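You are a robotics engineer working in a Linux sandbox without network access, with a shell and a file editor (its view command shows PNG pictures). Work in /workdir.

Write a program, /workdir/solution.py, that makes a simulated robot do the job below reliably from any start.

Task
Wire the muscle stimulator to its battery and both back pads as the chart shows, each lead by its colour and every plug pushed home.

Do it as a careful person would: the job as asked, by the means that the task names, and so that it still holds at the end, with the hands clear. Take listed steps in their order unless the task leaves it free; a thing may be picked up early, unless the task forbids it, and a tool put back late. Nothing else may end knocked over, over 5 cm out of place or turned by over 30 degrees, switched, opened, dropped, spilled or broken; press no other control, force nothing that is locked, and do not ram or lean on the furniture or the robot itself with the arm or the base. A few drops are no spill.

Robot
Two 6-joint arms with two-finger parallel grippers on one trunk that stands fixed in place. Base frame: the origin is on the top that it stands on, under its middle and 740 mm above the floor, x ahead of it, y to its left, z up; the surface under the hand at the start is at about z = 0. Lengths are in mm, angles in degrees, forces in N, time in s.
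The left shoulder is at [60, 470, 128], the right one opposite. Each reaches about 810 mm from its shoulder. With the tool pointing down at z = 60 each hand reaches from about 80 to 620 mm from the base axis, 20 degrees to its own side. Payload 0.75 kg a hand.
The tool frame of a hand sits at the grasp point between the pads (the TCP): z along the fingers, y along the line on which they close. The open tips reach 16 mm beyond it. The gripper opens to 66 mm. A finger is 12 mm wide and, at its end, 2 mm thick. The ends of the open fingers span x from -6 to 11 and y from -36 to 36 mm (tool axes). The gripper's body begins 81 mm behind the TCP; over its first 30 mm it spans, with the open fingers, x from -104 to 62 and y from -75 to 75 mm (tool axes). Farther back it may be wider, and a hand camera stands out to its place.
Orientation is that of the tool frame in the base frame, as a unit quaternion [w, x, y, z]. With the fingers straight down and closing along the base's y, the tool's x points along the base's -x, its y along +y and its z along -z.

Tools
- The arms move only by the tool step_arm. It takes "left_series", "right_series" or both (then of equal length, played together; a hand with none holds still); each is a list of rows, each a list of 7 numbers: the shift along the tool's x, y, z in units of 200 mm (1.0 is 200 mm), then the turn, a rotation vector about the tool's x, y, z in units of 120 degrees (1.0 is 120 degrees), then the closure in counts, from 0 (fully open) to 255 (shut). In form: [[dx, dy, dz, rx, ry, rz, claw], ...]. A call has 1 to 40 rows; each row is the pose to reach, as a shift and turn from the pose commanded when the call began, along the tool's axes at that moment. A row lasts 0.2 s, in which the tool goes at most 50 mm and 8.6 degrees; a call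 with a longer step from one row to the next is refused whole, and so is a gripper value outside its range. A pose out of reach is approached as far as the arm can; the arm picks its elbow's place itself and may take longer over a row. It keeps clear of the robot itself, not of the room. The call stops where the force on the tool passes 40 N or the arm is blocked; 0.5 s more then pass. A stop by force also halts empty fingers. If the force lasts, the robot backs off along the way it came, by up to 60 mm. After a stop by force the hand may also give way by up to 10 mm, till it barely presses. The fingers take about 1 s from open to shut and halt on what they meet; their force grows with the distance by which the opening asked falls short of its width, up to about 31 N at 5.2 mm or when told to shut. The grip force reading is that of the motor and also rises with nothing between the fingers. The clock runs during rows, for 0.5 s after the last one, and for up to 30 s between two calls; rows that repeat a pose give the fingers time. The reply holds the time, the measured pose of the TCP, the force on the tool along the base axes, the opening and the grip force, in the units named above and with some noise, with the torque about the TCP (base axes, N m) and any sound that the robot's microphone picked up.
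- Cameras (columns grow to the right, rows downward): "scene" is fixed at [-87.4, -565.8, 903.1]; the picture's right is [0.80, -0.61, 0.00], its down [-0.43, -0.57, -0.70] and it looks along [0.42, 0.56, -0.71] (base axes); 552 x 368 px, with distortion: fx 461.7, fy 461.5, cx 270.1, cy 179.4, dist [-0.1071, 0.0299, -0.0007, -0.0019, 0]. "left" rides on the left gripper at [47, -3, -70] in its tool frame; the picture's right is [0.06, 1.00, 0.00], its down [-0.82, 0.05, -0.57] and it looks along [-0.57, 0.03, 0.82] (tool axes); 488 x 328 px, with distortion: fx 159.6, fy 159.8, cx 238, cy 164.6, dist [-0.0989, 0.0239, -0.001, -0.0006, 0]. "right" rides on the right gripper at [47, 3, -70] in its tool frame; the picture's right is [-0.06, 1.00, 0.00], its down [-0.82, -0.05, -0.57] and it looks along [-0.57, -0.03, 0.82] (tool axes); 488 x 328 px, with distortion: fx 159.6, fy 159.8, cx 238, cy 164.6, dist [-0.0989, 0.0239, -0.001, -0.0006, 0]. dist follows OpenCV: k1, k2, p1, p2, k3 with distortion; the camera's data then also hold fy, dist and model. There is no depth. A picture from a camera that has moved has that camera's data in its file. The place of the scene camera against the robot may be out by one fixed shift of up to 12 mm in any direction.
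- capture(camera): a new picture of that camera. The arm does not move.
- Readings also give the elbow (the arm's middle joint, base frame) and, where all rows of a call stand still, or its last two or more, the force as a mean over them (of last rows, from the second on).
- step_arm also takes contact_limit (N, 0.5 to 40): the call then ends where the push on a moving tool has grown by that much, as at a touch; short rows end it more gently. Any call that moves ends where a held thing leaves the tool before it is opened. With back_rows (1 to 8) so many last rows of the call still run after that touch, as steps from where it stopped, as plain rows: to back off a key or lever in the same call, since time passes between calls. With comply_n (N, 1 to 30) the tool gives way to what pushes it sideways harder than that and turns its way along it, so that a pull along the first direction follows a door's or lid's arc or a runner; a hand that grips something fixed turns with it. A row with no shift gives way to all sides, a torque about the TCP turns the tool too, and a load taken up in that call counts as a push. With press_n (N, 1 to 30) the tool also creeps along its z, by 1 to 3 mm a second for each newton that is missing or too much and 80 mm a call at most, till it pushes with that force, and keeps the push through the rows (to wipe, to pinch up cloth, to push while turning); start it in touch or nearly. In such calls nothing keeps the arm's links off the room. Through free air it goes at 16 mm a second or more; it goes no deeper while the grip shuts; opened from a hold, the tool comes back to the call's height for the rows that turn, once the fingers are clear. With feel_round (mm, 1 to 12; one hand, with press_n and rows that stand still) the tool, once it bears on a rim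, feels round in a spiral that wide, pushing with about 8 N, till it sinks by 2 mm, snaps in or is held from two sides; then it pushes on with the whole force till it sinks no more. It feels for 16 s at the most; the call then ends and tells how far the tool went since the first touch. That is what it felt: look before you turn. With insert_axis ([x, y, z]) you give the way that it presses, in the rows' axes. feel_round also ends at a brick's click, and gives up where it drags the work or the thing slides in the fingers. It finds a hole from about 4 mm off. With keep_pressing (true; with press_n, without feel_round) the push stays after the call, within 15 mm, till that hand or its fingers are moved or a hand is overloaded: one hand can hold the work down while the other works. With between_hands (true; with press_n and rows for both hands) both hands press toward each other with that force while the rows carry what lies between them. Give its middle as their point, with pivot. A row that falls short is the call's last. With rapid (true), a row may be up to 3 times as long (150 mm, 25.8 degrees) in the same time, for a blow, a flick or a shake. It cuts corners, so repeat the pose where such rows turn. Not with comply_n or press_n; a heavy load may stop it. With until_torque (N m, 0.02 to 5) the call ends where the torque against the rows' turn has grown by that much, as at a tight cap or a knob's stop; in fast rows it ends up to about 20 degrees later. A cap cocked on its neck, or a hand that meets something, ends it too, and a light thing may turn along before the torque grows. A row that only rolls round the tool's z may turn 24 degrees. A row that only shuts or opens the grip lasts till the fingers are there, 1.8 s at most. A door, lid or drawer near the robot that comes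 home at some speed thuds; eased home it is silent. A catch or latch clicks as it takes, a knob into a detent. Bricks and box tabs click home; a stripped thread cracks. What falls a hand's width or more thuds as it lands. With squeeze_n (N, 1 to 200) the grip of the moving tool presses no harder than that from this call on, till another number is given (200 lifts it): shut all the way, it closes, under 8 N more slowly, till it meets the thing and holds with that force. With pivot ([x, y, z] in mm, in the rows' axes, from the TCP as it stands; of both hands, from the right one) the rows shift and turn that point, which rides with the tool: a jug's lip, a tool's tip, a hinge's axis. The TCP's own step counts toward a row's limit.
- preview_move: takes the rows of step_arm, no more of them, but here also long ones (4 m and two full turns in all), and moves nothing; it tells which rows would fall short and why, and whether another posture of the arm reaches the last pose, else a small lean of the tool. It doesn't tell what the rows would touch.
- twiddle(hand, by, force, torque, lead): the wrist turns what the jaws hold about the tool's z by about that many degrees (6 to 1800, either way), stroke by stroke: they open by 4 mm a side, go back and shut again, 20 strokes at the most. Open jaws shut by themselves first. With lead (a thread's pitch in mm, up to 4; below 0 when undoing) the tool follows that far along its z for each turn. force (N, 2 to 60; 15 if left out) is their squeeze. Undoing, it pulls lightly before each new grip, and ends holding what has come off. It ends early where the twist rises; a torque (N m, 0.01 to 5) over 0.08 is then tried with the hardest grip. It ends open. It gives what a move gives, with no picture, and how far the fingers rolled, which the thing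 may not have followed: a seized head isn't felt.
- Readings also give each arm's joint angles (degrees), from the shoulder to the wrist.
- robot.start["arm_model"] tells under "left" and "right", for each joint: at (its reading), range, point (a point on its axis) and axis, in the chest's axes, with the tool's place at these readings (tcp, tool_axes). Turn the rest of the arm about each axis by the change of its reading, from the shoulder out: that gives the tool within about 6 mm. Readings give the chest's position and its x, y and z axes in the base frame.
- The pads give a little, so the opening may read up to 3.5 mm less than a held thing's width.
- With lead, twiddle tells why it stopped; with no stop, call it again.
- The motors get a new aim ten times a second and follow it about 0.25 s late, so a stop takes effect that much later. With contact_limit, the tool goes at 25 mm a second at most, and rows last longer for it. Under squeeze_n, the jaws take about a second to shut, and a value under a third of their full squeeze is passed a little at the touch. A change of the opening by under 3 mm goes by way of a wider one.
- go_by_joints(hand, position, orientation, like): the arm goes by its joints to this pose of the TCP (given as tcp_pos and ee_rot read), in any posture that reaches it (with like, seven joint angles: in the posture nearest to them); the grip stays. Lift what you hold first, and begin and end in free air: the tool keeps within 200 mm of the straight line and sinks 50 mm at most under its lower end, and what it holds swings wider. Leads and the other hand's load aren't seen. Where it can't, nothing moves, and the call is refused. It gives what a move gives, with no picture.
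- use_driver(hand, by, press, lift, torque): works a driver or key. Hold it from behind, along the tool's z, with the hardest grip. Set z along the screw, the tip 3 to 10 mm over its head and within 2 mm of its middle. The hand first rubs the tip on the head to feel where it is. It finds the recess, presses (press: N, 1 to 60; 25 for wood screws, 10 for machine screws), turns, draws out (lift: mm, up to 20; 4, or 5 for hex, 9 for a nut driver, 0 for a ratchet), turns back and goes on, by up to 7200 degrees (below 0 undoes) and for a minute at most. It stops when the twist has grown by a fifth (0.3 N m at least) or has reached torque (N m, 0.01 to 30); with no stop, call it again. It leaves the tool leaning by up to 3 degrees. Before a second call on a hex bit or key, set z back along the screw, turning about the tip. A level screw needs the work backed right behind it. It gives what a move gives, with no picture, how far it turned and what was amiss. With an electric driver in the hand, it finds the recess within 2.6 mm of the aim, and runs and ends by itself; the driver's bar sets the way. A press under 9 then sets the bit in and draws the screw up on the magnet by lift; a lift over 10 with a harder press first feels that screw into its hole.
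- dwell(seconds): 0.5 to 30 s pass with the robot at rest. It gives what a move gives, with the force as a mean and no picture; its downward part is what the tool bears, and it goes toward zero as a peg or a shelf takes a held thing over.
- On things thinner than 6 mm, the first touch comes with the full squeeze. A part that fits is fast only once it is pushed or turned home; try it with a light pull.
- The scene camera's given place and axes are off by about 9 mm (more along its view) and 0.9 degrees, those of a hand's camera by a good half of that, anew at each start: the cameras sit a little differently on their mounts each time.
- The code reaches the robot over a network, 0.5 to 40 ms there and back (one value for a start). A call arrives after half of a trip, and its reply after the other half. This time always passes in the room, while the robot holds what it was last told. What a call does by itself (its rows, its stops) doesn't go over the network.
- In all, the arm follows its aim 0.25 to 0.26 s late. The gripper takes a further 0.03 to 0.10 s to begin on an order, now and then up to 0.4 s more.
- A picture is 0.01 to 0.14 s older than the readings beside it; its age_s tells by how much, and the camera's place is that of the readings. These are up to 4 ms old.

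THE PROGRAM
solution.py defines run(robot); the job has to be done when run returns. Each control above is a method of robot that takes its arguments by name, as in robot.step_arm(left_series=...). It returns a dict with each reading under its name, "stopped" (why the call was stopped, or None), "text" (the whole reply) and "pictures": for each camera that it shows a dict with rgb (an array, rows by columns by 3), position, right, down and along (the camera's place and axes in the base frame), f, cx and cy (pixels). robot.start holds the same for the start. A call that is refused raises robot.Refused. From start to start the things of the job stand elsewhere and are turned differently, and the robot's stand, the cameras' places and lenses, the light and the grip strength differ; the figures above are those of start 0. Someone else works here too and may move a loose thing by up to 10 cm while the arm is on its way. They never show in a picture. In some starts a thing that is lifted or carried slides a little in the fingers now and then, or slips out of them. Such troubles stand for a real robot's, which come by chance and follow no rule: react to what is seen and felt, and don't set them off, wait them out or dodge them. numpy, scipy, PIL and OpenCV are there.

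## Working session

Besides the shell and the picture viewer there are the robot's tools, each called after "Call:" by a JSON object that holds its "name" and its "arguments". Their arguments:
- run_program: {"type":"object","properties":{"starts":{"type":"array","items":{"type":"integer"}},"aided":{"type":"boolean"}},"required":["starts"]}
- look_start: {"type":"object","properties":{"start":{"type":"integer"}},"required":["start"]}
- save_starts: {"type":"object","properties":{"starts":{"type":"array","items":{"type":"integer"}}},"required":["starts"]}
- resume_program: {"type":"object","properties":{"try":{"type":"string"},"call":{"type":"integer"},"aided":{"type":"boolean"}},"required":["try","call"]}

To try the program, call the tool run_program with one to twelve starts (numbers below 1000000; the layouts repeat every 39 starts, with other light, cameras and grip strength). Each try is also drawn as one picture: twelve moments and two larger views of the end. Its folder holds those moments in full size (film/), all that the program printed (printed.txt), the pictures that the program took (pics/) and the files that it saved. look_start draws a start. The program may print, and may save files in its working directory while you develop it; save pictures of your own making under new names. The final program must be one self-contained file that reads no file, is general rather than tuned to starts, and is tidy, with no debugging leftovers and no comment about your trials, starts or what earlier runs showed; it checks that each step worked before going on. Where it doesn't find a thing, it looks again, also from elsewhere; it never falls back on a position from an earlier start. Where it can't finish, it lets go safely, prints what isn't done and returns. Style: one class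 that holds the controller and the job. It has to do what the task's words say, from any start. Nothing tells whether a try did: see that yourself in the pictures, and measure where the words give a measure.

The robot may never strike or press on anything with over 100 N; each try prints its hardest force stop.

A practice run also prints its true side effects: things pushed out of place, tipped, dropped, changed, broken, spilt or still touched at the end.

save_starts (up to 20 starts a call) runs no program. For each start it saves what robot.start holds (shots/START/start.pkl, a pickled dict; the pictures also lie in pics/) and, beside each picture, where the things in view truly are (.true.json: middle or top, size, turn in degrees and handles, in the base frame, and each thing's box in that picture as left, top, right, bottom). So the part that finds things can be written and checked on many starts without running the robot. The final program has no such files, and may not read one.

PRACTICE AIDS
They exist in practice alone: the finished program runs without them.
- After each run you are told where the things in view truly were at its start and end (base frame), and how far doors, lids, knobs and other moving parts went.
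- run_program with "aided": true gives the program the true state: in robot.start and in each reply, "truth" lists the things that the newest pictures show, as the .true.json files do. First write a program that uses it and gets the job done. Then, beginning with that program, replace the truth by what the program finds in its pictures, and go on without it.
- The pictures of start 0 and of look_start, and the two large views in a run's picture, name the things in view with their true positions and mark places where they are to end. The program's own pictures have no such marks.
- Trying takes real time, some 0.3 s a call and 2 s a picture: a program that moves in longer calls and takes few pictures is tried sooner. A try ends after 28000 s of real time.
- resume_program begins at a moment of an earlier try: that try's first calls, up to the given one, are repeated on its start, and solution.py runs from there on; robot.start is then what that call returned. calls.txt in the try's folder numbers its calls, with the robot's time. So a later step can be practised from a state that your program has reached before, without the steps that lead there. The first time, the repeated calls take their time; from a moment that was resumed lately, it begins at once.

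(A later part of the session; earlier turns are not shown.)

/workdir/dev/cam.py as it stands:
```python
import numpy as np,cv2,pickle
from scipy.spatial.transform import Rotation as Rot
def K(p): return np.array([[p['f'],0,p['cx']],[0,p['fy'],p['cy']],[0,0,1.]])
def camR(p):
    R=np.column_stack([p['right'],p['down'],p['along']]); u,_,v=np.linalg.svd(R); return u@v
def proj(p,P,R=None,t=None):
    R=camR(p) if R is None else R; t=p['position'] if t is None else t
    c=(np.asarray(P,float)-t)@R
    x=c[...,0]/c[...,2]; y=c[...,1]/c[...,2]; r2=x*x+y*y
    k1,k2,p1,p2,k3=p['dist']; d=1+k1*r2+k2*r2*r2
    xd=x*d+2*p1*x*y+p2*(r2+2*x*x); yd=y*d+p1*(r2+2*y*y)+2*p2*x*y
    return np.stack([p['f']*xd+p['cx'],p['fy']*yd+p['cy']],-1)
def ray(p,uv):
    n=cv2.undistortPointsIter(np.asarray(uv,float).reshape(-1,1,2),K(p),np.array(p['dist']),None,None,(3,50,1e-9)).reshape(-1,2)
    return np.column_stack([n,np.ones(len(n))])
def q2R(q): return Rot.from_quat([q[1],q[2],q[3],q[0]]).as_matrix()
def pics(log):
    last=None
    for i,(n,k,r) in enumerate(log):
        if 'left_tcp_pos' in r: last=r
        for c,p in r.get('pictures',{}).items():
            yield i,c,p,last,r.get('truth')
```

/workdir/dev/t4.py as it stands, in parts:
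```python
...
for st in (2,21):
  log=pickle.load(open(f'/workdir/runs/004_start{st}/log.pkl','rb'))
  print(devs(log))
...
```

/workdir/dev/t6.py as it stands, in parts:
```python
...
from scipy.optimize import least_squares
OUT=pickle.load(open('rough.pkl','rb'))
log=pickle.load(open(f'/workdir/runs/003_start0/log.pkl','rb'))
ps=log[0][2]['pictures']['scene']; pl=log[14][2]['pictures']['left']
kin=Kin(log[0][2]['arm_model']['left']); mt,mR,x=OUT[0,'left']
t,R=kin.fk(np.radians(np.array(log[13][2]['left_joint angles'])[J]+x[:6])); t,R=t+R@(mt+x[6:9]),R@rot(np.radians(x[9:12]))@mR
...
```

View /workdir/v/a.png

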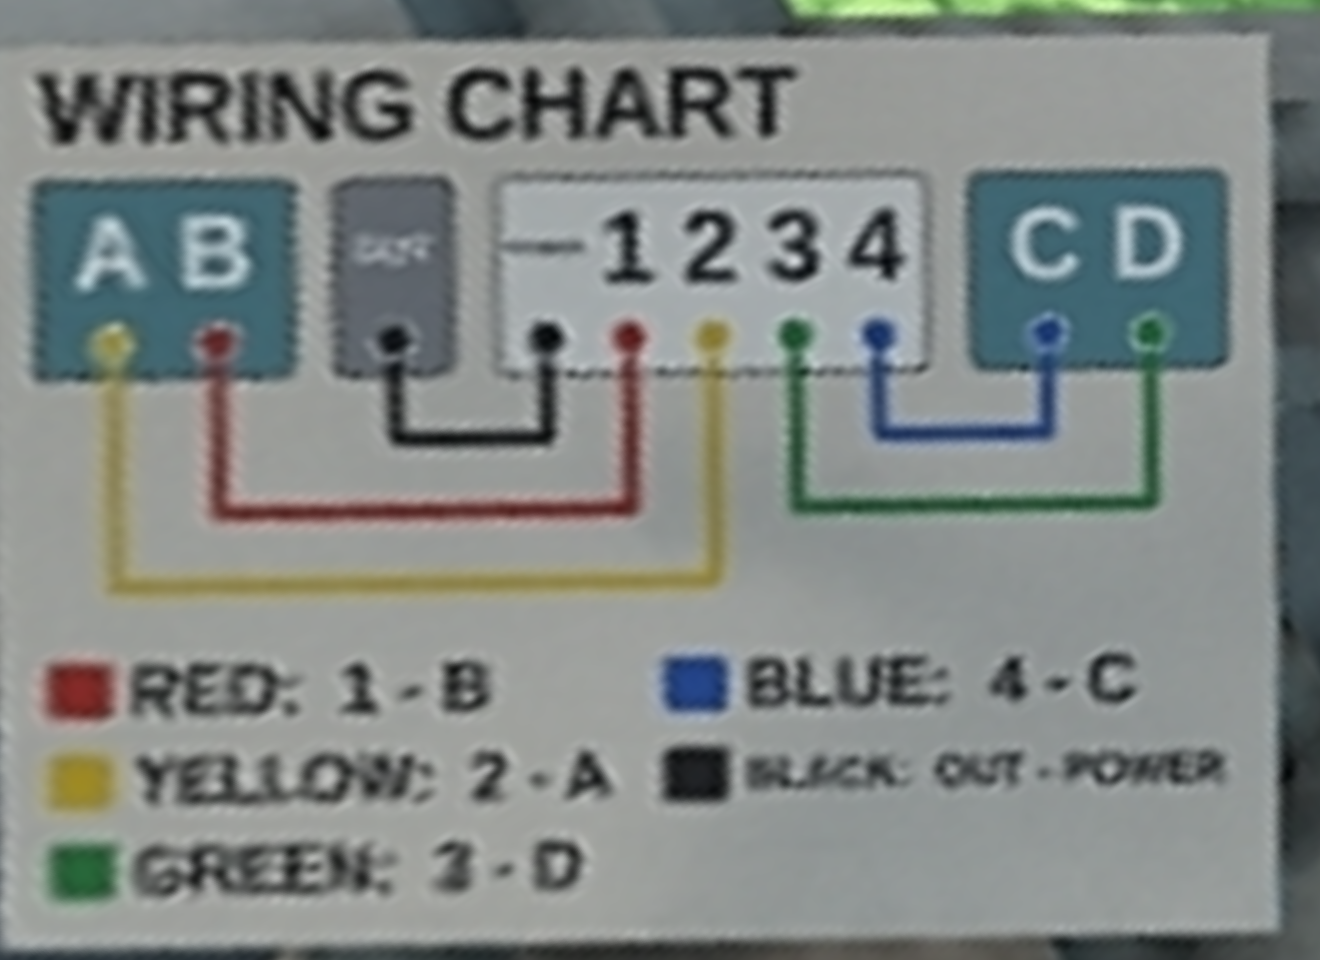

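```bash
cd /workdir/dev && cat > marks.py <<'E'
from cam import *; from kin import *
def arc(cx,cy,rx,ry,a0,a1): 
    a=np.radians(np.linspace(a0,a1,16)); return list(zip(cx+rx*np.cos(a),cy+ry*np.sin(a)))
GLYPHS={
 '1':[[(-3.5,3.5),(.5,5.9),(.5,-6)],[(-3.4,-6),(4.1,-6)]],
 '2':[[(-3.6,3.5),(-2.7,5.5),(0,6.2),(2.6,5.4),(3.2,3.2),(2.1,.9),(-2.4,-3),(-3.7,-5.9),(3.7,-5.9)]],
 '3':[[(-3.5,3.9),(-2.4,5.7),(0,6.2),(2.3,5.5),(2.9,3.4),(1.7,1),(-.7,.3),(2.1,-.4),(3.5,-3),(2.6,-5.4),(0,-6.1),(-2.7,-5.5),(-3.8,-3.7)]],
 '4':[[(2.4,-6),(2.4,5.9),(1.7,5.9),(-4.2,-3),(4.6,-3)]],
 'A':[[(-5.4,-5.9),(-.5,5.9),(.5,5.9),(5.4,-5.9)],[(-3.4,-2.3),(3.4,-2.3)]],
 'B':[[(.6,.3),(3.9,-.7),(5,-2.9),(4,-5.2),(1.1,-5.9),(-4.5,-5.9),(-4.5,6),(.6,6),(3.2,5.4),(3.9,3.5),(2.9,1.3),(.6,.3),(-4.5,.3)]],
 'C':[arc(.5,0,5.6,6.1,40,320)],
 'D':[[(-4.5,-5.9),(-4.5,5.9),(-.4,5.9),(3.1,4.7),(5,.2),(3.2,-4.5),(-.2,-5.9),(-4.5,-5.9)]],
 'OUT':[arc(-13.7,0,5.6,6.1,0,360),[(-3,6),(-3,-2),(-1.9,-5),(1.6,-6.1),(5.2,-5),(6.4,-2),(6.4,6)],[(10.4,5.9),(20.3,5.9)],[(15.4,5.9),(15.4,-5.9)]],
}
PX=4
def stamp(kind,size,w,h):
    im=np.zeros((int(2*h*PX)+1,int(2*w*PX)+1),np.uint8); c=np.array([w*PX,h*PX])
    if kind=='dot':
        yy,xx=np.indices(im.shape); return np.clip(size/2*PX-np.hypot(xx-c[0],yy-c[1])+.5,0,1).astype(np.float32)
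    if kind=='square':
        yy,xx=np.indices(im.shape); return np.clip(size/2*PX-np.maximum(abs(xx-c[0]),abs(yy-c[1]))+.5,0,1).astype(np.float32)
    k=size/14*PX
    cv2.polylines(im,[np.round((np.array(s)*[k,-k]+c)*16).astype(np.int32) for s in GLYPHS[kind]],False,255,int(2.4*k),cv2.LINE_AA,4)
    return im.astype(np.float32)/255
H=cv2.getPerspectiveTransform(np.float32([(-5,43),(1268,35),(1280,930),(3,948)]),np.float32([(-210,297),(210,297),(210,0),(-210,0)]))
def cc(x,y): return cv2.perspectiveTransform(np.float32([[[x,y]]]),H)[0,0].astype(float)
M=[]  # owner,name,uv,template,w,h
for own,socks,pol in [('stim',dict(POWER=-96,**{'1':-48,'2':0,'3':48,'4':96}),-1),('batt',dict(OUT=0),1),('padl',dict(A=-30,B=30),1),('padr',dict(C=-30,D=30),1)]:
    for n,u in socks.items():
        M.append([own,'hole'+n,np.array([u,40.]),-stamp('dot',6 if len(n)>1 else 4.6,8,8),8,8])
        if n!='POWER':
            w=24 if n=='OUT' else 11
            M.append([own,n,np.array([u,57.5]),pol*stamp(n,12 if n=='OUT' else 13,w,10),w,10])
for n,p in dict(red=(80,691),yellow=(80,782),green=(82,871),blue=(695,683),black=(696,773)).items():
    M.append(['chart',n,cc(*p),-stamp('square',21,15,16),15,16])
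for n,p in zip('AB1234CD',[(111,255),(216,253),(629,248),(711,247),(794,246),(877,245),(1045,243),(1148,242)]):
    M.append(['chart','c'+n,cc(*p),(1 if n in 'ABCD' else -1)*stamp(n,24,15,18),15,18])
def frame(own,a):
    R=rot(np.array([0,0,np.radians(a[2])]))
    if own=='chart':
        t=np.radians(a[4]); return np.array([a[0],a[1],a[3]]),-R[:,1],R[:,0]*np.sin(t)+R[:,2]*np.cos(t)
    return np.array([a[0],a[1],0])-50*R[:,0],-R[:,1],R[:,2]
def match(p,g,R,t,P,eu,ev,tm,w,h,rad):
    c=(P-t)@R
    if c[2]<20 or np.hypot(c[0],c[1])/c[2]>1.75: return None
    pts=proj(p,np.array([P,P+eu,P+ev,P-eu,P-ev]),R,t); uv=pts[0]; A=np.column_stack([pts[1]-pts[3],pts[2]-pts[4]])/2
    sv=np.linalg.svd(A,compute_uv=False)
    if sv[1]*min(w,h)<2.8: return None
    half=np.ceil(np.abs(A)@[w,h]).astype(int); c0=np.round(uv).astype(int)
    lo=c0-half-rad; hi=c0+half+rad+1
    if lo.min()<0 or hi[0]>g.shape[1] or hi[1]>g.shape[0]: return None
    S=4
    def render(off):
        B=S*A@np.diag([1/PX,-1/PX]); o=S*(half+off)+(S-1)/2-B@[w*PX,h*PX]
        size=tuple(int(v) for v in S*(2*half+1))
        a=cv2.warpAffine(tm,np.column_stack([B,o]),size); m=cv2.warpAffine(np.ones_like(tm),np.column_stack([B,o]),size)
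        a=cv2.GaussianBlur(a,(0,0),0.6*S)
        return cv2.resize(a,None,fx=1/S,fy=1/S,interpolation=cv2.INTER_AREA),(cv2.resize(m,None,fx=1/S,fy=1/S,interpolation=cv2.INTER_AREA)>.5).astype(np.float32)
    a,m=render(np.zeros(2))
    r=np.nan_to_num(cv2.matchTemplate(g[lo[1]:hi[1],lo[0]:hi[0]],a,cv2.TM_CCOEFF_NORMED,mask=m),posinf=0,neginf=0)
    j,i=np.unravel_index(r.argmax(),r.shape)
    if r[j,i]<.6: return None
    win=g[lo[1]+j:lo[1]+j+a.shape[0],lo[0]+i:lo[0]+i+a.shape[1]]; k=m>0
    off=np.zeros(2); yy,xx=np.indices(a.shape)
    for _ in range(3):
        a,_m=render(off); gy,gx=np.gradient(a)
        X=np.column_stack([a[k],-gx[k],-gy[k],np.ones(k.sum()),xx[k],yy[k]])
        s=np.linalg.lstsq(X,win[k],rcond=None)[0]
        if s[0]<=5: return None
        off+=np.clip(s[1:3]/s[0],-.7,.7)*.85
    e=win[k]-X@s; score=1/np.sqrt(1+e.var()/(s[0]**2*a[k].var()))
    return lo+half+[i,j]+off,min(score,r[j,i]+.12),s[0],sv[1]
E
cat > t7.py <<'E'
from marks import *
from scipy.optimize import least_squares
from scipy.sparse import lil_matrix
np.set_printoptions(precision=2,suppress=True,linewidth=200)
OUT=pickle.load(open('rough.pkl','rb'))
D0={0:dict(padl=(430,412,-4),batt=(432,273,-4),stim=(435,94,0),padr=(419,-144,-8),chart=(490,144,0)),
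 2:dict(batt=(485,128,0),padl=(474,262,10),padr=(469,-289,-2),stim=(485,-56,0),chart=(540,-6,0)),
 21:dict(stim=(485,-6,0),padl=(467,328,10),batt=(483,176,-4),padr=(485,-230,0),chart=(540,44,0))}
P={}  # name-> [value, prior, sigma]
def add(n,v,s): P[n]=[np.array(v,float),np.array(v,float),np.ones(len(v))*s]
add('chart',[92,30],[20,5])
for j,m in enumerate(M): add(('m',j),m[2],[.02,3] if m[1].startswith('hole') else 3)
V={}
for st in D0:
    log=pickle.load(open(f'/workdir/runs/004_start{st}/log.pkl','rb'))
    for o,a in D0[st].items(): add((st,o),a,[15,15,1] if o=='chart' else .3)
    for h in('left','right'):
        add((st,h),np.zeros(12),np.r_[[4]*6,[5]*3,[.6]*3]); P[st,h][0]=OUT[st,h][2].copy()
    for i,c,p,last,_ in pics(log):
        if c!='scene' and (i>24 or i<6): V[st,i,c]=dict(p=p,q=OUT[st,i,c][0],kin=Kin(log[0][2]['arm_model'][c]),last=last); add((st,i,c),np.zeros(6),.3)
def pose(k):
    st,i,h=k; v=V[k]; x=P[st,h][0]; mt,mR,_=OUT[st,h]
    t,R=v['kin'].fk(v['q']+np.radians(x[:6]+P[k][0])); return t+R@(mt+x[6:9]),R@rot(np.radians(x[9:12]))@mR
def place(st,j):
    own=M[j][0]; o,eu,ev=frame(own,np.r_[P[st,own][0],P['chart'][0]]); u,v=P['m',j][0]; return o+u*eu+v*ev,eu,ev
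def resid(k):
    v=V[k]; t,R=pose(k)
    return (proj(v['p'],np.array([place(k[0],o[0])[0] for o in v['obs']]),R,t)-np.array([o[1] for o in v['obs']])).ravel()
def solve(sig,its):
    idx={};n=0
    for k in P: idx[k]=n;n+=len(P[k][0])
    for it in range(its):
        Hh=np.diag(np.concatenate([1/P[k][2]**2 for k in P])); g=np.concatenate([(P[k][0]-P[k][1])/P[k][2]**2 for k in P]); allr=[]
        for k,v in V.items():
            if not v['obs']: continue
            keys=[k,(k[0],k[2]),'chart']+list({(k[0],M[o[0]][0]) for o in v['obs']})
            r=resid(k); Jc=[];ii=[]
            for kk in keys:
                for a in range(len(P[kk][0])):
                    P[kk][0][a]+=1e-4; Jc.append((resid(k)-r)/1e-4); P[kk][0][a]-=1e-4; ii.append(idx[kk]+a)
            t,R=pose(k)
            for n_,o in enumerate(v['obs']):
                X,eu,ev=place(k[0],o[0]); pp=proj(v['p'],np.array([X,X+.01*eu,X+.01*ev]),R,t)
                for a in range(2):
                    c=np.zeros(len(r)); c[2*n_:2*n_+2]=(pp[a+1]-pp[0])*100; Jc.append(c); ii.append(idx['m',o[0]]+a)
            Jc=np.array(Jc).T; e=np.repeat(np.hypot(r[::2],r[1::2]),2); w=1/sig**2/(1+(e/(2*sig))**2)
            Hh[np.ix_(ii,ii)]+=Jc.T@(Jc*w[:,None]); g[ii]+=Jc.T@(w*r); allr+=list(e[::2])
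        d=-np.linalg.solve(Hh,g)
        for k in P: P[k][0]+=d[idx[k]:idx[k]+len(P[k][0])]
    print(len(allr),'median',np.median(allr),'90%',np.percentile(allr,90))
for rad,sig in [(6,1),(5,.4),(3,.2),(2,.15)]:
    for k,v in V.items():
        t,R=pose(k); rgb=v['p']['rgb'].astype(np.float32); g=rgb@np.float32([.3,.59,.11]); v['obs']=[]
        for j,m in enumerate(M):
            r=match(v['p'],rgb[...,2].copy() if m[1]=='yellow' else g,R,t,*place(k[0],j),*m[3:],rad)
            if r and r[1]>.88 and r[2]>15: v['obs'].append((j,*r))
    solve(sig,4)
print(P['chart'][0])
for j,m in enumerate(M):
    o=[o for v in V.values() for o in v['obs'] if o[0]==j]
    print(m[1],P['m',j][0],len(o),np.median([a[2] for a in o]).round(3),end=' | ')
print()
for st in D0:
    print([(o,P[st,o][0]) for o in D0[st]])
    for h in('left','right'): print(st,h,P[st,h][0],'sd',np.std([P[k][0] for k in V if k[0]==st and k[2]==h and len(V[k]['obs'])>8],0))
pickle.dump((P,V),open('ba.pkl','wb'))
E
time python3 t7.py
```

```text
1402 median 0.10781963096022174 90% 0.21379673631171936
1507 median 0.07640539686567303 90% 0.15335206335139082
1515 median 0.06314978570410167 90% 0.12407938210264774
1519 median 0.05894964539095102 90% 0.11583599756446848
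[102.25  29.28]
holePOWER [-96.    43.36] 64 0.987 | hole1 [-48.    43.34] 63 0.994 | 1 [-48.1   61.34] 63 0.977 | hole2 [ 0.   43.31] 60 0.993 | 2 [-0.07 61.11] 57 0.975 | hole3 [48.   43.27] 62 0.994 | 3 [47.93 61.06] 60 0.978 | hole4 [96.  43.3] 60 0.991 | 4 [95.73 61.13] 60 0.97 | holeOUT [-0.   43.31] 57 0.994 | OUT [-0.1  61.04] 50 0.977 | holeA [-30.    43.19] 41 0.967 | A [-30.13  60.66] 40 0.971 | holeB [30.   43.18] 53 0.966 | B [29.77 60.77] 52 0.963 | holeC [-30.01  43.23] 58 0.967 | C [-30.17  60.82] 59 0.971 | holeD [30.01 43.14] 49 0.971 | D [29.85 60.75] 52 0.962 | red [-184.3   83.1] 48 0.949 | yellow [-184.3    52.99] 47 0.95 | green [-184.31   23.03] 47 0.949 | blue [17.29 83.06] 65 0.951 | black [17.34 52.97] 68 0.949 | cA [-172.16  228.6 ] 17 0.986 | cB [-137.73  228.76] 19 0.972 | c1 [ -2.66 229.18] 26 0.979 | c2 [ 24.65 228.63] 23 0.969 | c3 [ 52.09 228.62] 27 0.972 | c4 [ 78.72 228.92] 22 0.976 | cC [134.69 228.77] 25 0.967 | cD [168.97 228.85] 25 0.971 | 
[('padl', array([430.09, 411.53,  -3.88])), ('batt', array([432.47, 273.21,  -4.22])), ('stim', array([434.96,  93.94,  -0.06])), ('padr', array([ 418.56, -143.89,   -7.98])), ('chart', array([504.98, 133.25,  -0.5 ]))]
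0 left [-0.08 -0.52  0.2   0.78 -0.82  1.52  2.55  5.4  -8.02  0.09 -0.7  -0.1 ] sd [0.07 0.1  0.1  0.07 0.15 0.1 ]
0 right [-0.54  0.33 -0.91 -3.61  3.54  1.9   2.09  3.63 -4.9   0.2   0.54  0.  ] sd [0.27 0.14 0.17 0.17 0.19 0.07]
[('batt', array([485.46, 128.07,  -0.06])), ('padl', array([473.95, 262.05,  10.07])), ('padr', array([ 468.91, -289.1 ,   -2.22])), ('stim', array([485.43, -56.07,   0.03])), ('chart', array([553.27, -11.82,  -0.01]))]
2 left [-0.89 -0.36  0.17  3.8  -0.84 -3.17  0.71  5.7  -7.57 -0.6  -1.03  0.  ] sd [0.15 0.09 0.12 0.08 0.27 0.1 ]
2 right [  0.65  -0.24  -0.01  -0.85  -0.93   4.22   5.88   3.81 -13.74   0.42   0.1    0.05] sd [0.14 0.1  0.08 0.04 0.17 0.08]
[('stim', array([484.82,  -5.89,  -0.  ])), ('padl', array([466.98, 327.77,  10.26])), ('batt', array([482.81, 175.9 ,  -3.9 ])), ('padr', array([ 484.91, -229.98,   -0.01])), ('chart', array([553.25,  38.19,  -0.02]))]
21 left [-0.38 -0.51  0.04  0.71  0.25 -4.63  0.89  3.22 -2.25 -0.01 -0.1   0.06] sd [0.08 0.05 0.09 0.08 0.05 0.13]
21 right [ 0.74  0.25 -0.19 -3.62  0.88  0.21 -3.69 -4.97 -0.37 -0.41 -0.09  0.06] sd [0.07 0.06 0.13 0.09 0.1  0.11]
real	0m47.562s
user	0m46.794s
sys	0m0.447s
```

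```bash
cd /workdir/dev && cat > t8.py <<'E'
from marks import *; from mont import mont
P,V=pickle.load(open('ba.pkl','rb'))
ims=[]
for st,h in [(21,'right')]:
    A=np.array([v['p']['rgb'] for k,v in V.items() if k[0]==st and k[2]==h]).astype(np.float32)
    m=np.log(A+8).mean(0).mean(-1); m=(m-m.min())/(m.max()-m.min())*255
    s=4
    im=cv2.resize(np.dstack([m]*3).astype(np.uint8)[110:],None,fx=s,fy=s,interpolation=cv2.INTER_CUBIC)
    cv2.imwrite('/workdir/v/a.png',im)
log=pickle.load(open(f'/workdir/runs/004_start21/log.pkl','rb'))
L=[(i,last['right_gripper_width'],p) for i,c,p,last,_ in pics(log) if c=='right' and i<27]
print([(i,w) for i,w,p in L])
o=[]
for i,w,p in L:
    if i in (20,23):
        m=(p['rgb'][110:,:,::-1]/255)**.55*255
        o.append(cv2.resize(m.astype(np.uint8),None,fx=4,fy=4,interpolation=cv2.INTER_CUBIC))
cv2.imwrite('/workdir/v/b.png',o[0])
E
python3 t8.py
```

```text
[(0, 66.0), (5, 66.0), (8, 66.0), (11, 49.9), (14, 34.9), (17, 25.1), (20, 16.1), (23, 0.0), (26, 66.0)]
```

View /workdir/v/a.png

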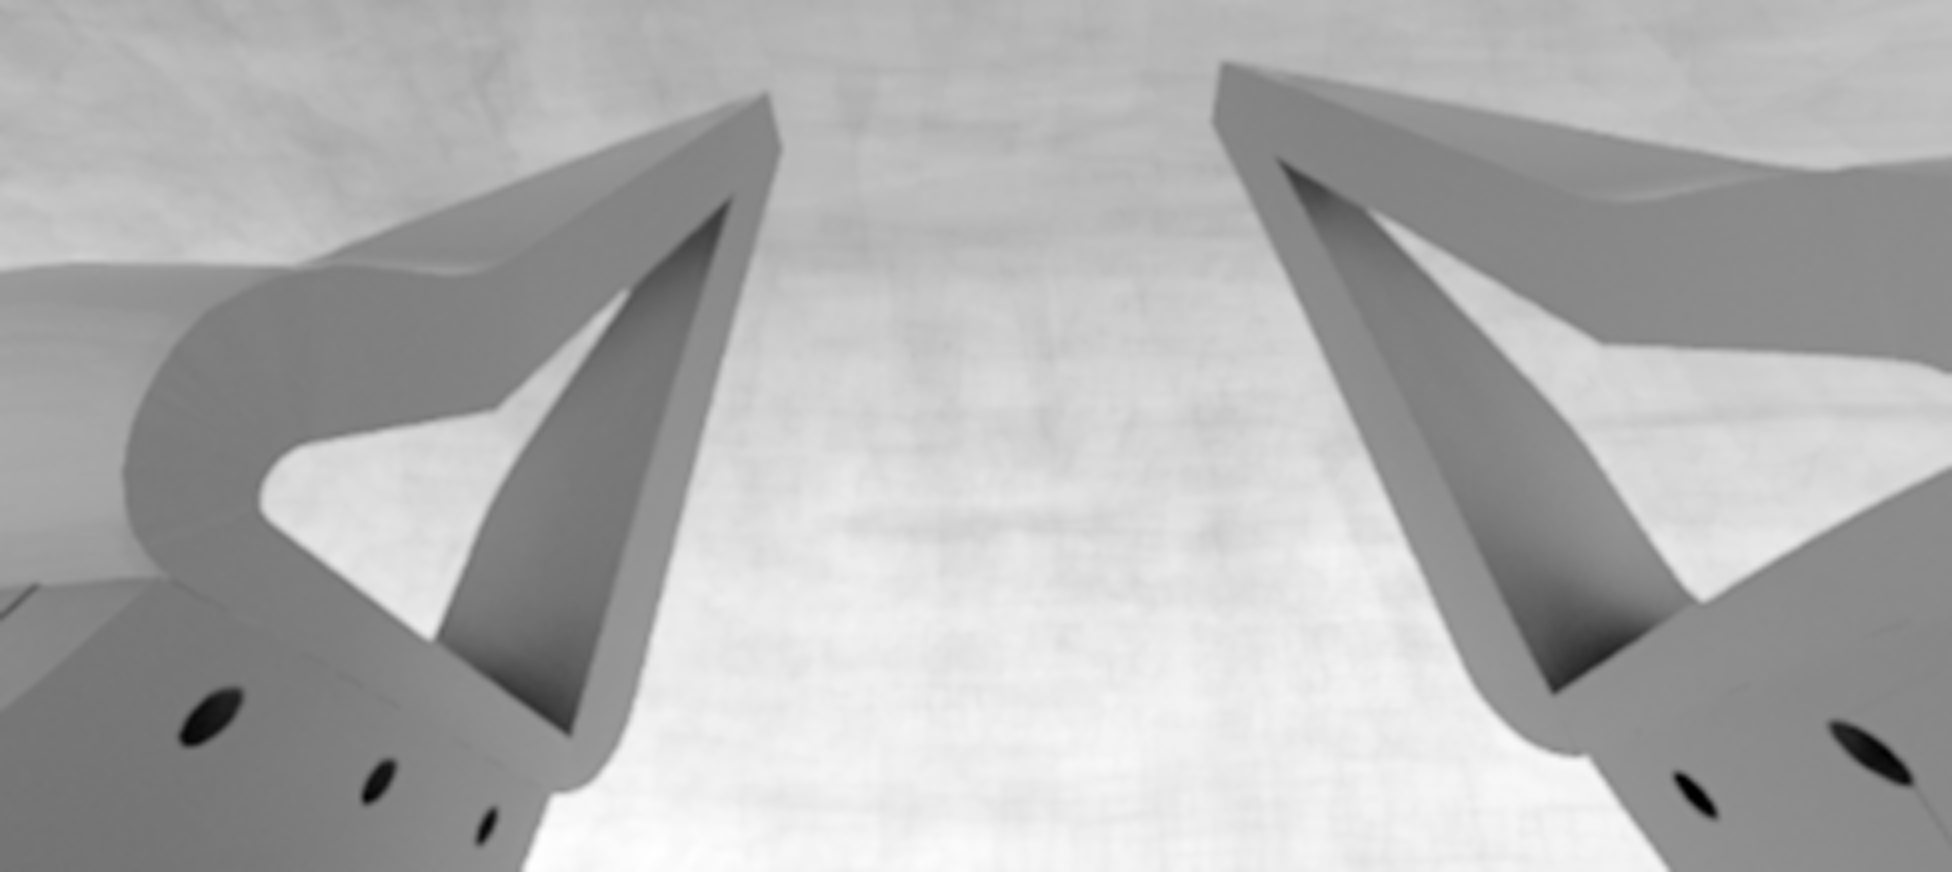

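View /workdir/v/b.png

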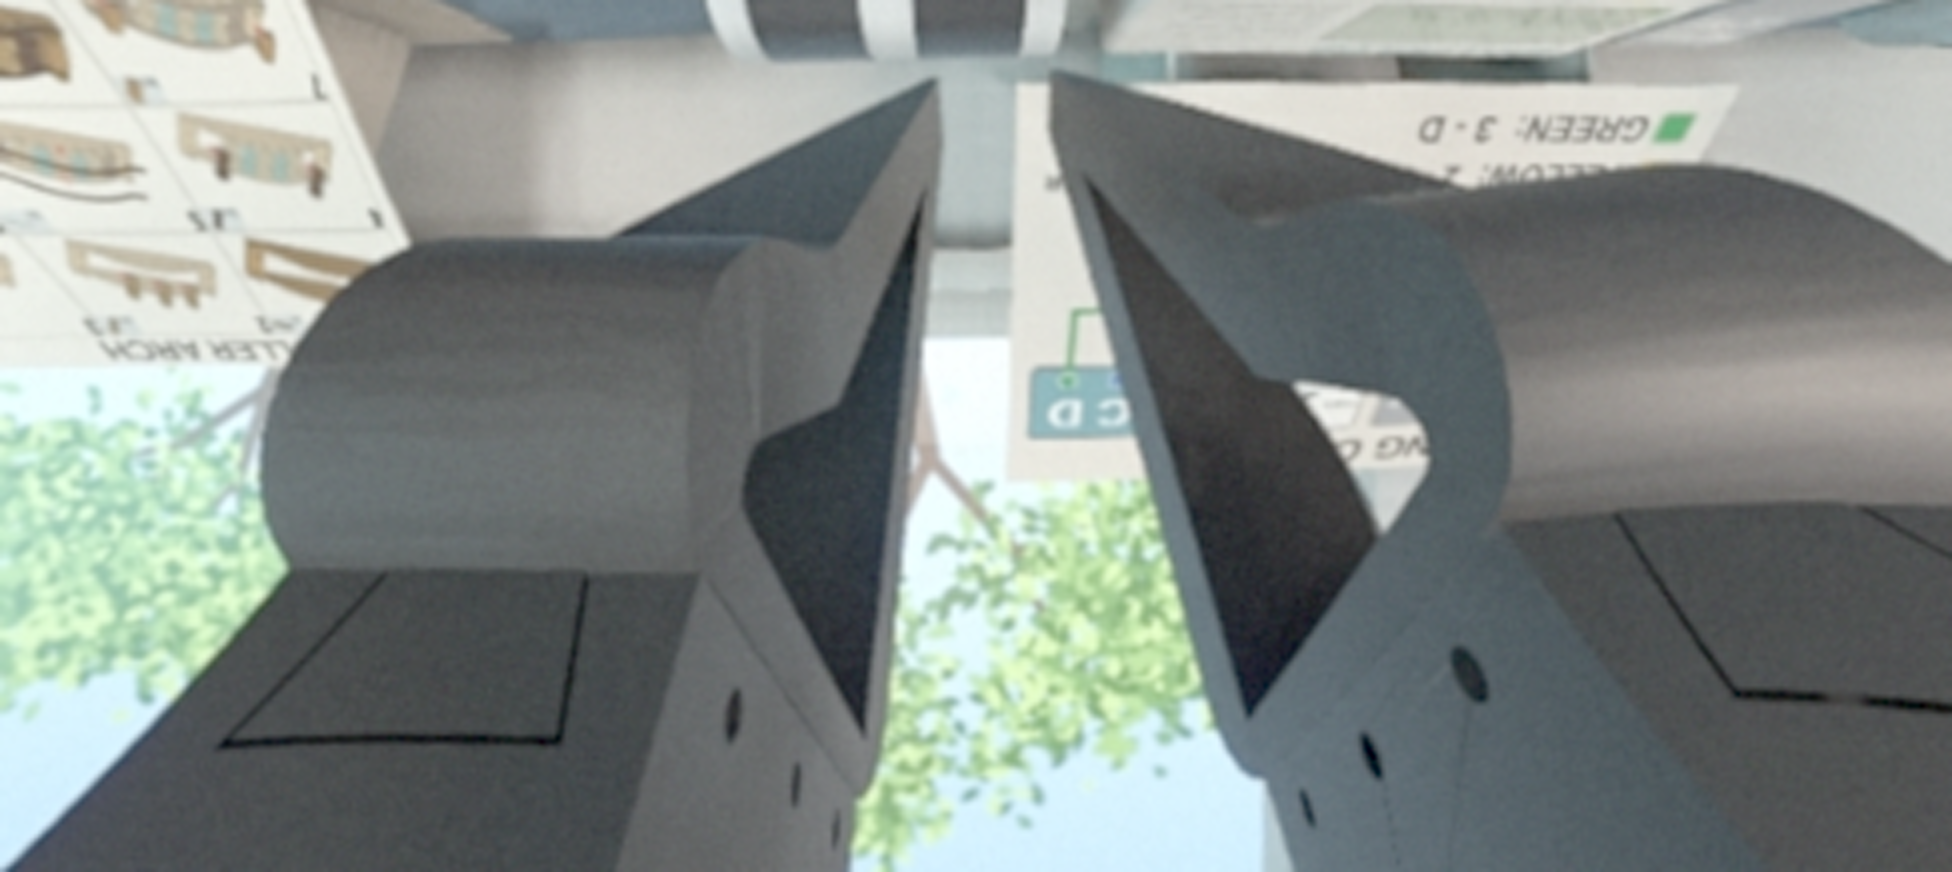

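```bash
cd /workdir/dev && cat > t9.py <<'E'
from marks import *; from mont import mont
from scipy.optimize import least_squares
from scipy.ndimage import map_coordinates, gaussian_filter
np.set_printoptions(precision=2,suppress=True,linewidth=200)
P,V=pickle.load(open('ba.pkl','rb')); OUT=pickle.load(open('rough.pkl','rb'))
p=V[21,0,'right']['p']; mt,mR,_=OUT[21,'right']; x=P[21,'right'][0]
O={'T1':[(767,92),(1222,61),(937,77),(1052,70)],'T2':[(783,150),(1212,122),(941,140),(1050,131)],'W1':[(731,198),(1279,158),(923,190),(1086,175)],
'W2':[(497,409),(1602,344),(838,405),(1255,377)],'W3':[(571,737),(1553,694),(864,737),(1248,717)],'S1':[(211,717),(1871,753),(734,714),(1469,674)],'S2':[(379,781),(1696,795),(796,780),(1371,756)],'N':[(553,794),(1588,755),(858,797),(1262,777)],'E':[(632,715),(1468,672)],'B':[(523,871),(1670,871)]}
def fp(X,s,w): return np.asarray(X)*[1,s,1]+[0,s*w/2,0]
def res(a):
    R=rot(np.radians(a[3:6]))@mR; o=[]
    for k,(n,v) in enumerate(O.items()):
        for j,uv in enumerate(v):
            o+=list((proj(p,fp(a[6+3*k:9+3*k],[-1,1][j%2],[66,16.1][j//2]),R,mt+a[:3])-((np.array(uv)-1.5)/4+[0,110]))/(.3 if n not in 'EB' else 30))
    return np.r_[o,(a[:3]-x[6:9])/[.3,3,.3],(a[3:6]-x[9:12])/[.5,.1,2]]
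s=least_squares(res,np.r_[x[6:12],np.tile([0,0,-20],len(O))])
print(s.x[:6],np.abs(s.fun).max()*.3)
for k,n in enumerate(O): print(n,s.x[6+3*k:9+3*k])
R=rot(np.radians(s.x[3:6]))@mR; t=mt+s.x[:3]
def plane(uvs,s_,w):
    r=ray(p,(np.array(uvs)-1.5)/4+[0,110])@R.T; n=np.cross(*r); n/=np.linalg.norm(n)
    return n*[1,s_,1],n@(t-[0,s_*w/2,0])
pl=[plane([(767,92),(300,265)],-1,66),plane([(1222,61),(1800,168)],1,66),plane([(937,77),(615,236)],-1,16.1),plane([(1052,70),(1465,188)],1,16.1)]
A=np.array([a for a,b in pl]);b=np.array([b for a,b in pl])
for z in(16,0,-20,-40): print('outer',z,np.linalg.lstsq(A[:,:2],b-A[:,2]*z,rcond=None)[:2])
for uv in [(305,445),(262,500),(275,522),(430,640),(480,270),(300,267),(180,340),(124,470),(165,577),(523,871)]:
    r=(ray(p,(np.array([uv])-1.5)/4+[0,110])@R.T)[0]; print(uv,t+r*(-33.5-t[1])/r[1])
E
python3 t9.py
```

```text
[ -3.69 -11.85  -0.37  -1.27  -0.09  -3.71] 13.070254781958624
T1 [ 7.29  0.44 16.31]
T2 [-1.68 -0.05 14.39]
W1 [ 1.08  2.21 -2.93]
W2 [  9.52   6.38 -43.41]
W3 [-14.26   6.   -56.72]
S1 [  1.43  13.34 -60.54]
S2 [ -9.27  11.1  -61.28]
N [-15.01   6.11 -60.23]
E [ -9.25  -2.54 -56.5 ]
B [ 894861.26 -585286.03  -98661.48]
outer 16 (array([10.12, -8.06]), array([5.72]))
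outer 0 (array([14.3 , -3.53]), array([7.27]))
outer -20 (array([19.52,  2.13]), array([9.57]))
outer -40 (array([24.74,  7.79]), array([12.27]))
(305, 445) [ 22.52 -33.5  -57.07]
(262, 500) [ 22.25 -33.5  -59.24]
(275, 522) [ 21.18 -33.5  -59.5 ]
(430, 640) [  9.82 -33.5  -59.25]
(480, 270) [ 21.71 -33.5  -45.25]
(300, 267) [ 28.25 -33.5  -53.02]
(180, 340) [ 28.77 -33.5  -57.45]
(124, 470) [ 26.49 -33.5  -60.67]
(165, 577) [ 22.83 -33.5  -62.15]
(523, 871) [ -8.23 -33.5  -65.08]
```

```bash
cd /workdir/dev && python3 - <<'E'
src=open('t9.py').read()
src=src.replace("s=least_squares(res,np.r_[x[6:12],np.tile([0,0,-20],len(O))])","s=least_squares(res,np.r_[x[6:12],np.tile([0,0,-20],len(O))],loss='soft_l1');print((s.fun[:64]*.3).reshape(8,8))")
exec(src.split('R=rot(np.radians(s.x')[0])
for n,v in O.items(): print(n,np.round((ray(p,(np.array(v)-1.5)/4+[0,110])@mR.T),2).tolist(), np.degrees(np.arctan2(*(ray(p,(np.array(v)-1.5)/4+[0,110])@mR.T)[:,[0,2]].T)))
E
```

```text
[[ -0.01  -0.42   0.05  -0.01  -0.11   0.2   -0.16   0.1 ]
 [ -0.28  -0.09  -0.2    0.14   0.12  -0.3    0.12   0.23]
 [  0.07  -0.07   0.05   1.44   0.01  -1.16   0.07   0.06]
 [ -0.5    0.43  -0.32   0.62   0.25  -1.01   0.24  -0.26]
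 [ -0.26  -0.27  -0.22  -0.38   0.13   0.33   0.12   0.42]
 [ 30.36  -0.55   0.33 -20.65 -16.41   1.24  -0.54   1.25]
 [ 19.85  -0.07   0.44 -13.58  -9.51   1.24  -1.13   0.11]
 [ -0.09  -0.03  -0.14   0.04   0.34  -0.08   0.7    0.06]]
[-3.69 -7.72 -0.37 -0.61 -0.09  0.44] 30.36177093599781
T1 [ 7.23  0.23 15.63]
T2 [-2.93  0.32 16.09]
W1 [ 0.42  2.29 -2.47]
W2 [  9.64   5.82 -43.7 ]
W3 [-17.99   7.32 -55.8 ]
S1 [ -6.16  18.7  -57.68]
S2 [-18.1   15.44 -58.87]
N [-19.04   7.55 -59.45]
E [-25.77   6.49 -51.89]
B [-13.03   3.68 -65.16]
T1 [[-0.39, -0.32, 0.93], [-0.39, 0.41, 0.97], [-0.39, -0.05, 0.95], [-0.39, 0.13, 0.95]] [-22.68 -22.08 -22.3  -22.22]
T2 [[-0.47, -0.3, 0.88], [-0.47, 0.38, 0.91], [-0.47, -0.05, 0.89], [-0.47, 0.12, 0.9]] [-27.94 -27.4  -27.83 -27.53]
W1 [[-0.52, -0.39, 0.84], [-0.52, 0.49, 0.88], [-0.53, -0.08, 0.85], [-0.53, 0.18, 0.86]] [-32.03 -30.88 -32.2  -31.59]
W2 [[-0.78, -0.81, 0.64], [-0.82, 1.07, 0.7], [-0.8, -0.23, 0.65], [-0.81, 0.44, 0.67]] [-50.92 -49.51 -50.99 -50.24]
W3 [[-1.26, -0.73, 0.31], [-1.31, 0.97, 0.34], [-1.27, -0.23, 0.32], [-1.29, 0.42, 0.34]] [-76.23 -75.36 -75.81 -75.44]
S1 [[-1.2, -1.37, 0.32], [-1.41, 1.47, 0.3], [-1.23, -0.44, 0.34], [-1.27, 0.82, 0.37]] [-75.16 -77.91 -74.45 -73.85]
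S2 [[-1.31, -1.08, 0.25], [-1.47, 1.2, 0.25], [-1.33, -0.35, 0.27], [-1.37, 0.64, 0.29]] [-79.07 -80.5  -78.41 -78.21]
N [[-1.34, -0.77, 0.25], [-1.41, 1.03, 0.28], [-1.36, -0.24, 0.26], [-1.39, 0.45, 0.27]] [-79.6  -78.71 -79.35 -78.97]
E [[-1.23, -0.62, 0.34], [-1.27, 0.82, 0.37]] [-74.7  -73.72]
B [[-1.46, -0.84, 0.16], [-1.57, 1.15, 0.17]] [-83.57 -83.71]
```

```bash
cd /workdir/dev && sed -i "s/'S1':\[[^]]*\],'S2':\[[^]]*\],//; s/,'E':\[(632,715),(1468,672)\],'B':\[(523,871),(1670,871)\]//" t9.py && python3 - <<'E'
src=open('t9.py').read()
src=src.replace("r=(ray(p,(np.array([uv])-1.5)/4+[0,110])@R.T)[0]; print(uv,t+r*(-33.5-t[1])/r[1])","r=(ray(p,(np.array([uv])-1.5)/4+[0,110])@R.T)[0]; n=np.array([0,-1,.0975]); X=t+r*(n@([0,-33.25,16]-t))/(n@r); print(uv,X*[1,-1,1]-[0,33,0])").replace("(523,871)]:","(523,871),(632,715),(627,290)]:")
exec(src)
E
```

```text
[-3.69 -7.38 -0.37 -0.52 -0.09  0.7 ] 1.1640750428630895
T1 [ 7.21  0.23 15.62]
T2 [-3.01  0.34 16.2 ]
W1 [ 0.43  2.3  -2.45]
W2 [  9.63   5.79 -43.73]
W3 [-18.09   7.34 -55.76]
N [-19.1    7.53 -59.42]
outer 16 (array([6.65, 1.57]), array([0.]))
outer 0 (array([10.07,  8.35]), array([0.]))
outer -20 (array([14.36, 16.81]), array([0.]))
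outer -40 (array([18.64, 25.28]), array([0.]))
(305, 445) [ 18.14   6.94 -52.66]
(262, 500) [ 17.59   7.22 -55.46]
(275, 522) [ 16.19   7.25 -55.83]
(430, 640) [  2.2    7.27 -55.99]
(480, 270) [ 18.29   5.55 -38.37]
(300, 267) [ 25.83   6.41 -47.23]
(180, 340) [ 26.21   6.96 -52.83]
(124, 470) [ 22.97   7.38 -57.15]
(165, 577) [ 18.04   7.59 -59.24]
(523, 871) [-19.78   8.03 -63.82]
(632, 715) [-26.42   6.87 -51.86]
(627, 290) [  5.86   4.38 -26.38]
```

```bash
cd /workdir/dev && cat > t10.py <<'E'
from marks import *; from mont import mont
from scipy.optimize import least_squares, minimize
from scipy.ndimage import map_coordinates, gaussian_filter
np.set_printoptions(precision=2,suppress=True,linewidth=200)
P,V=pickle.load(open('ba.pkl','rb')); OUT=pickle.load(open('rough.pkl','rb'))
p=V[21,0,'right']['p']
# edges run so that the finger lies on one side
EDG=np.array([[(11.1,12.6,-10+5),(6.9,2.1,14.7)],[(6.2,.24,15.7),(-2,.33,16.1)],[(-3.7,.5,14),(-24,6.2,-45)],[(-19.2,7.6,-60.3),(-19.6,7.9,-62.5)],[(7.2,4.9,-32.5),(9.3,5.7,-42.3)],[(10.5,5.9,-44.6),(16.4,6.7,-50.9)],[(14.8,7.25,-55.8),(6.4,7.27,-56)]])
EDG[0,0]=(13.3,14.7,-15)
def pts(E,s,w,n=8):
    f=np.linspace(0,1,n)[None,:,None]; X=E[:,None,0]*(1-f)+E[:,None,1]*f
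    return X*[1,s,1]+[0,s*w/2,0]
def outline(E,a,h,w):
    mt,mR,_=OUT[21,h]; R=rot(np.radians(a[3:6]))@mR; t=np.array([47,-3 if h=='left' else 3,-70])+a[:3]
    U=[];N=[]
    for s in(-1,1):
        uv=proj(p,pts(E if w>60 else E[:4],s,w),R,t); d=np.gradient(uv,axis=1); d/=np.linalg.norm(d,axis=-1,keepdims=True)
        U.append(uv.reshape(-1,2)); N.append((-s*np.stack([d[...,1],-d[...,0]],-1)).reshape(-1,2))
    return np.vstack(U),np.vstack(N)
def samp(im,uv): return map_coordinates(im,[uv[...,1],uv[...,0]],order=1,mode='nearest')
C={}
for st in(0,2,21):
  log=pickle.load(open(f'/workdir/runs/004_start{st}/log.pkl','rb'))
  for h in('left','right'):
    A=np.array([v['p']['rgb'] for k,v in V.items() if k[0]==st and k[2]==h]).astype(np.float32)
    m=A.mean(0).mean(-1)
    best=None
    lg=np.log(m+10)
    for dx in np.arange(-12,13,2.):
      for dy in np.arange(-12,13,2.):
        for dz in np.arange(-16,13,2.):
            a=np.array([dx,dy,dz,0,0,0]); U,N=outline(EDG,a,h,66); sc=np.tanh(3*(samp(lg,U+3*N)-samp(lg,U-3*N))).mean()
            if best is None or sc>best[0]: best=(sc,a)
    C[st,h]=dict(a=best[1],ims=[(66.05,m)]+[(last[h+'_gripper_width'],pp['rgb'].astype(np.float32).mean(-1)) for i,c,pp,last,_ in pics(log) if c==h and 9<i<21])
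    print(st,h,best)
E=EDG.copy()
for rad in(5,3,1.5):
    for k,c in C.items():
        c['obs']=[]
        for w,m in c['ims']:
            U,N=outline(E,c['a'],k[1],w); ts=np.arange(-rad,rad+.01,.1); Q=U[:,None]+ts[None,:,None]*N[:,None]
            g=gaussian_filter(samp(m,Q+.7*N[:,None])-samp(m,Q-.7*N[:,None]),(0,3)); j=g.argmax(1)
            c['obs'].append((w,Q[np.arange(len(j)),j],N,(g.max(1)>8)*(1 if w>60 else .5)))
    def res(x):
        EE=EDG+x[36:].reshape(EDG.shape); o=[x[36:]/1.]
        for n,(k,c) in enumerate(C.items()):
            a=x[6*n:6*n+6]; o.append(a/[6,6,6,.5,.5,.5])
            for w,Q,N,wt in c['obs']: o.append(((outline(EE,a,k[1],w)[0]-Q)*N).sum(1)*wt/.3)
        return np.concatenate(o)
    s=least_squares(res,np.r_[np.concatenate([c['a'] for c in C.values()]),(E-EDG).ravel()],loss='cauchy')
    E=EDG+s.x[36:].reshape(EDG.shape)
    for n,c in enumerate(C.values()): c['a']=s.x[6*n:6*n+6]
    print(np.median(np.abs(s.fun))*.3)
print(E.reshape(-1,6))
for k,c in C.items(): print(k,c['a'],'BA',P[k][0][6:9]+OUT[k][0]-[47,-3 if k[1]=='left' else 3,-70],P[k][0][9:])
pickle.dump((E,{k:c['a'] for k,c in C.items()}),open('fing.pkl','wb'))
E
time python3 t10.py
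```

```text
0 left (np.float32(0.752415), array([ 0.,  6., -6.,  0.,  0.,  0.]))
0 right (np.float32(0.77310497), array([ 0.,  0., -6.,  0.,  0.,  0.]))
2 left (np.float32(0.7639697), array([-2.,  6., -6.,  0.,  0.,  0.]))
2 right (np.float32(0.7269503), array([  2.,   2., -12.,   0.,   0.,   0.]))
21 left (np.float32(0.84416956), array([ 0.,  2., -4.,  0.,  0.,  0.]))
21 right (np.float32(0.8581629), array([-4., -8., -2.,  0.,  0.,  0.]))
0.08726206736569182
0.07590439173161886
0.06024579603378265
[[ 13.51  15.11 -14.81   7.39   2.31  14.88]
 [  6.2    0.12  16.14  -1.97  -0.09  15.6 ]
 [ -3.2    0.14  13.83 -24.36   6.14 -44.87]
 [-19.6    7.75 -60.37 -19.69   7.81 -62.56]
 [  7.12   5.18 -32.49   9.23   5.87 -42.32]
 [ 10.44   6.26 -44.64  16.4    6.78 -50.88]
 [ 14.75   7.76 -55.73   6.34   7.78 -55.75]]
(0, 'left') [ 1.34  4.81 -7.12 -0.13 -0.58 -0.28] BA [ 3.44  6.03 -8.62] [ 0.09 -0.7  -0.1 ]
(0, 'right') [ 1.12  0.54 -6.24 -0.08  0.22 -0.1 ] BA [ 1.82  4.05 -5.57] [0.2  0.54 0.  ]
(2, 'left') [-1.41  4.11 -5.66 -0.88 -0.64 -0.28] BA [ 0.42  6.72 -7.57] [-0.6  -1.03  0.  ]
(2, 'right') [  3.59   2.77 -12.42   0.21   0.18   0.18] BA [  4.93   3.52 -13.66] [0.42 0.1  0.05]
(21, 'left') [ 0.86  1.97 -3.14 -0.28 -0.26 -0.26] BA [ 1.89  3.8  -2.97] [-0.01 -0.1   0.06]
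(21, 'right') [-4.05 -6.85 -1.19 -0.5   0.05  0.67] BA [-3.94 -4.49 -1.18] [-0.41 -0.09  0.06]
real	0m21.709s
user	0m27.333s
sys	0m0.292s
```

```bash
cd /workdir/dev && cat > t11.py <<'E'
src=open('t7.py').read()
exec(src.split('for rad,sig in')[0])
P0,V0=pickle.load(open('ba.pkl','rb')); P.update(P0); V.update(V0)
E,FA=pickle.load(open('fing.pkl','rb'))
def grav(kin,q):
    p,R,A,Pt=kin.fk(q,True)
    ms=[(1,.8,Pt[1]+.7*(Pt[2]-Pt[1])),(2,.73,Pt[2]+.62*(Pt[4]-Pt[2])),(5,.8,p-R[:,2]*115-R[:,0]*12)]
    return np.array([sum(A[j]@np.cross(c-Pt[j],[0,0,-9.81*m]) for l,m,c in ms if l>=j) for j in range(6)])/1000
for st in D0:
    log=pickle.load(open(f'/workdir/runs/004_start{st}/log.pkl','rb'))
    for k,v in V.items():
        if k[0]!=st: continue
        v['g']=grav(v['kin'],v['q']); c=[kk['cmd'] for n,kk,r in log[:k[1]] if 'cmd' in kk]
        v['e']=np.degrees(v['q']-v['kin'].ik(*c[-1][k[2]],v['q'])) if c else np.zeros(6)
for k,a in FA.items():
    P[k][1][6:9]=a[:3]+[47,-3 if k[1]=='left' else 3,-70]-OUT[k][0]; P[k][1][9:]=a[3:]; P[k][2][6:]=[.3,.3,.3,.2,.2,.2]
import sys
add('c',np.zeros(6),float(sys.argv[1])); add('pp',np.zeros(2),1); add('bias',np.zeros(6),[1,.01,1,.01,.5,.01])
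def pose(k):
    st,i,h=k; v=V[k]; x=P[st,h][0]; mt,mR,_=OUT[st,h]; b=P['bias'][0]
    t,R=v['kin'].fk(v['q']+np.radians(x[:6]+P[k][0]+P['c'][0]*v['g'])); return t+R@(mt+x[6:9]+b[:3]),R@rot(np.radians(x[9:12]+b[3:]))@mR
_r=resid
def resid(k): return (_r(k).reshape(-1,2)+P['pp'][0]).ravel()
exec('def solve'+src.split('def solve')[1].split('for rad,sig in')[0].replace("'chart']+","'chart','c','pp','bias']+"))
for k in V: P[k][2][:]=.15
solve(.08,4)
print(P['chart'][0],'c',P['c'][0],'pp',P['pp'][0],'bias',P['bias'][0],[P['m',j][0] for j in (0,1,11,19,22)])
for st in D0:
    print([(o,P[st,o][0]) for o in D0[st] if o=='chart'])
    for h in('left','right'):
        ks=[k for k in V if k[0]==st and k[2]==h and len(V[k]['obs'])>8]; r=np.array([P[k][0] for k in ks]); e=np.array([V[k]['e'] for k in ks]); g=np.array([V[k]['g'] for k in ks]); q=np.array([V[k]['q'] for k in ks])
        cor=lambda a:np.array([np.corrcoef(r[:,j],a[:,j]+1e-9*np.arange(len(a)))[0,1] for j in range(6)])
        print(st,h,P[st,h][0][:6],'sd',r.std(0),'ce',cor(e),'cg',cor(g),'cq',cor(q))
pickle.dump((P,V),open('ba2.pkl','wb'))
E
time python3 t11.py 1
```

```text
1519 median 0.055065277826476716 90% 0.11538010852175871
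[103.34  29.23] c [ 0.    0.01 -0.01 -0.19 -0.24 -0.46] pp [-0.43 -0.49] bias [ 1.4   0.   -0.8   0.    0.09 -0.  ] [array([-96.01,  44.27]), array([-48.  ,  44.24]), array([-29.99,  44.13]), array([-184.09,   83.06]), array([17.37, 83.05])]
[('chart', array([504.85, 133.05,  -0.55]))]
0 left [ 0.04 -0.68  0.23  0.65 -0.74  1.25] sd [0.06 0.08 0.1  0.06 0.16 0.08] ce [0.82 0.61 0.78 0.51 0.72 0.88] cg [-0.77  0.15 -0.04  0.37  0.27 -0.3 ] cq [-0.26  0.15 -0.89 -0.61 -0.83  0.02]
0 right [-0.58  0.55 -1.27 -3.43  3.56  2.29] sd [0.21 0.12 0.18 0.2  0.14 0.12] ce [-0.16 -0.76 -0.84  0.98 -0.12  0.44] cg [-0.49 -0.38 -0.51 -0.76 -0.22 -0.67] cq [ 0.59 -0.35  0.82  0.6   0.6  -0.29]
[('chart', array([553.68, -11.63,   0.02]))]
2 left [-0.86 -0.64  0.3   3.71 -0.83 -3.67] sd [0.13 0.08 0.12 0.08 0.25 0.12] ce [-0.51  0.07  0.43  0.28  0.32 -0.01] cg [-0.63  0.52  0.22  0.25 -0.46  0.2 ] cq [-0.02  0.51 -0.51 -0.38 -0.34 -0.16]
2 right [ 0.65 -0.38 -0.02 -0.92 -0.92  4.14] sd [0.11 0.08 0.07 0.04 0.15 0.05] ce [-0.03  0.37  0.07  0.27  0.08 -0.02] cg [ 0.21  0.19 -0.32  0.58 -0.55 -0.61] cq [-0.3   0.15  0.27 -0.28 -0.24 -0.1 ]
[('chart', array([552.79,  38.29,   0.04]))]
21 left [-0.39 -0.62  0.13  0.69  0.19 -4.98] sd [0.03 0.04 0.04 0.05 0.04 0.06] ce [-0.25 -0.42 -0.22  0.05  0.2  -0.59] cg [-0.09 -0.81 -0.04 -0.08  0.31  0.15] cq [ 0.7  -0.79  0.25  0.19  0.34  0.72]
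21 right [ 0.76  0.24 -0.29 -3.64  0.79 -0.17] sd [0.06 0.06 0.1  0.08 0.09 0.09] ce [-0.3   0.17 -0.73 -0.06  0.16 -0.29] cg [ 0.06 -0.58 -0.15 -0.15  0.43 -0.01] cq [-0.49 -0.63  0.53  0.25  0.22 -0.24]
real	0m11.056s
user	0m12.184s
sys	0m0.271s
```

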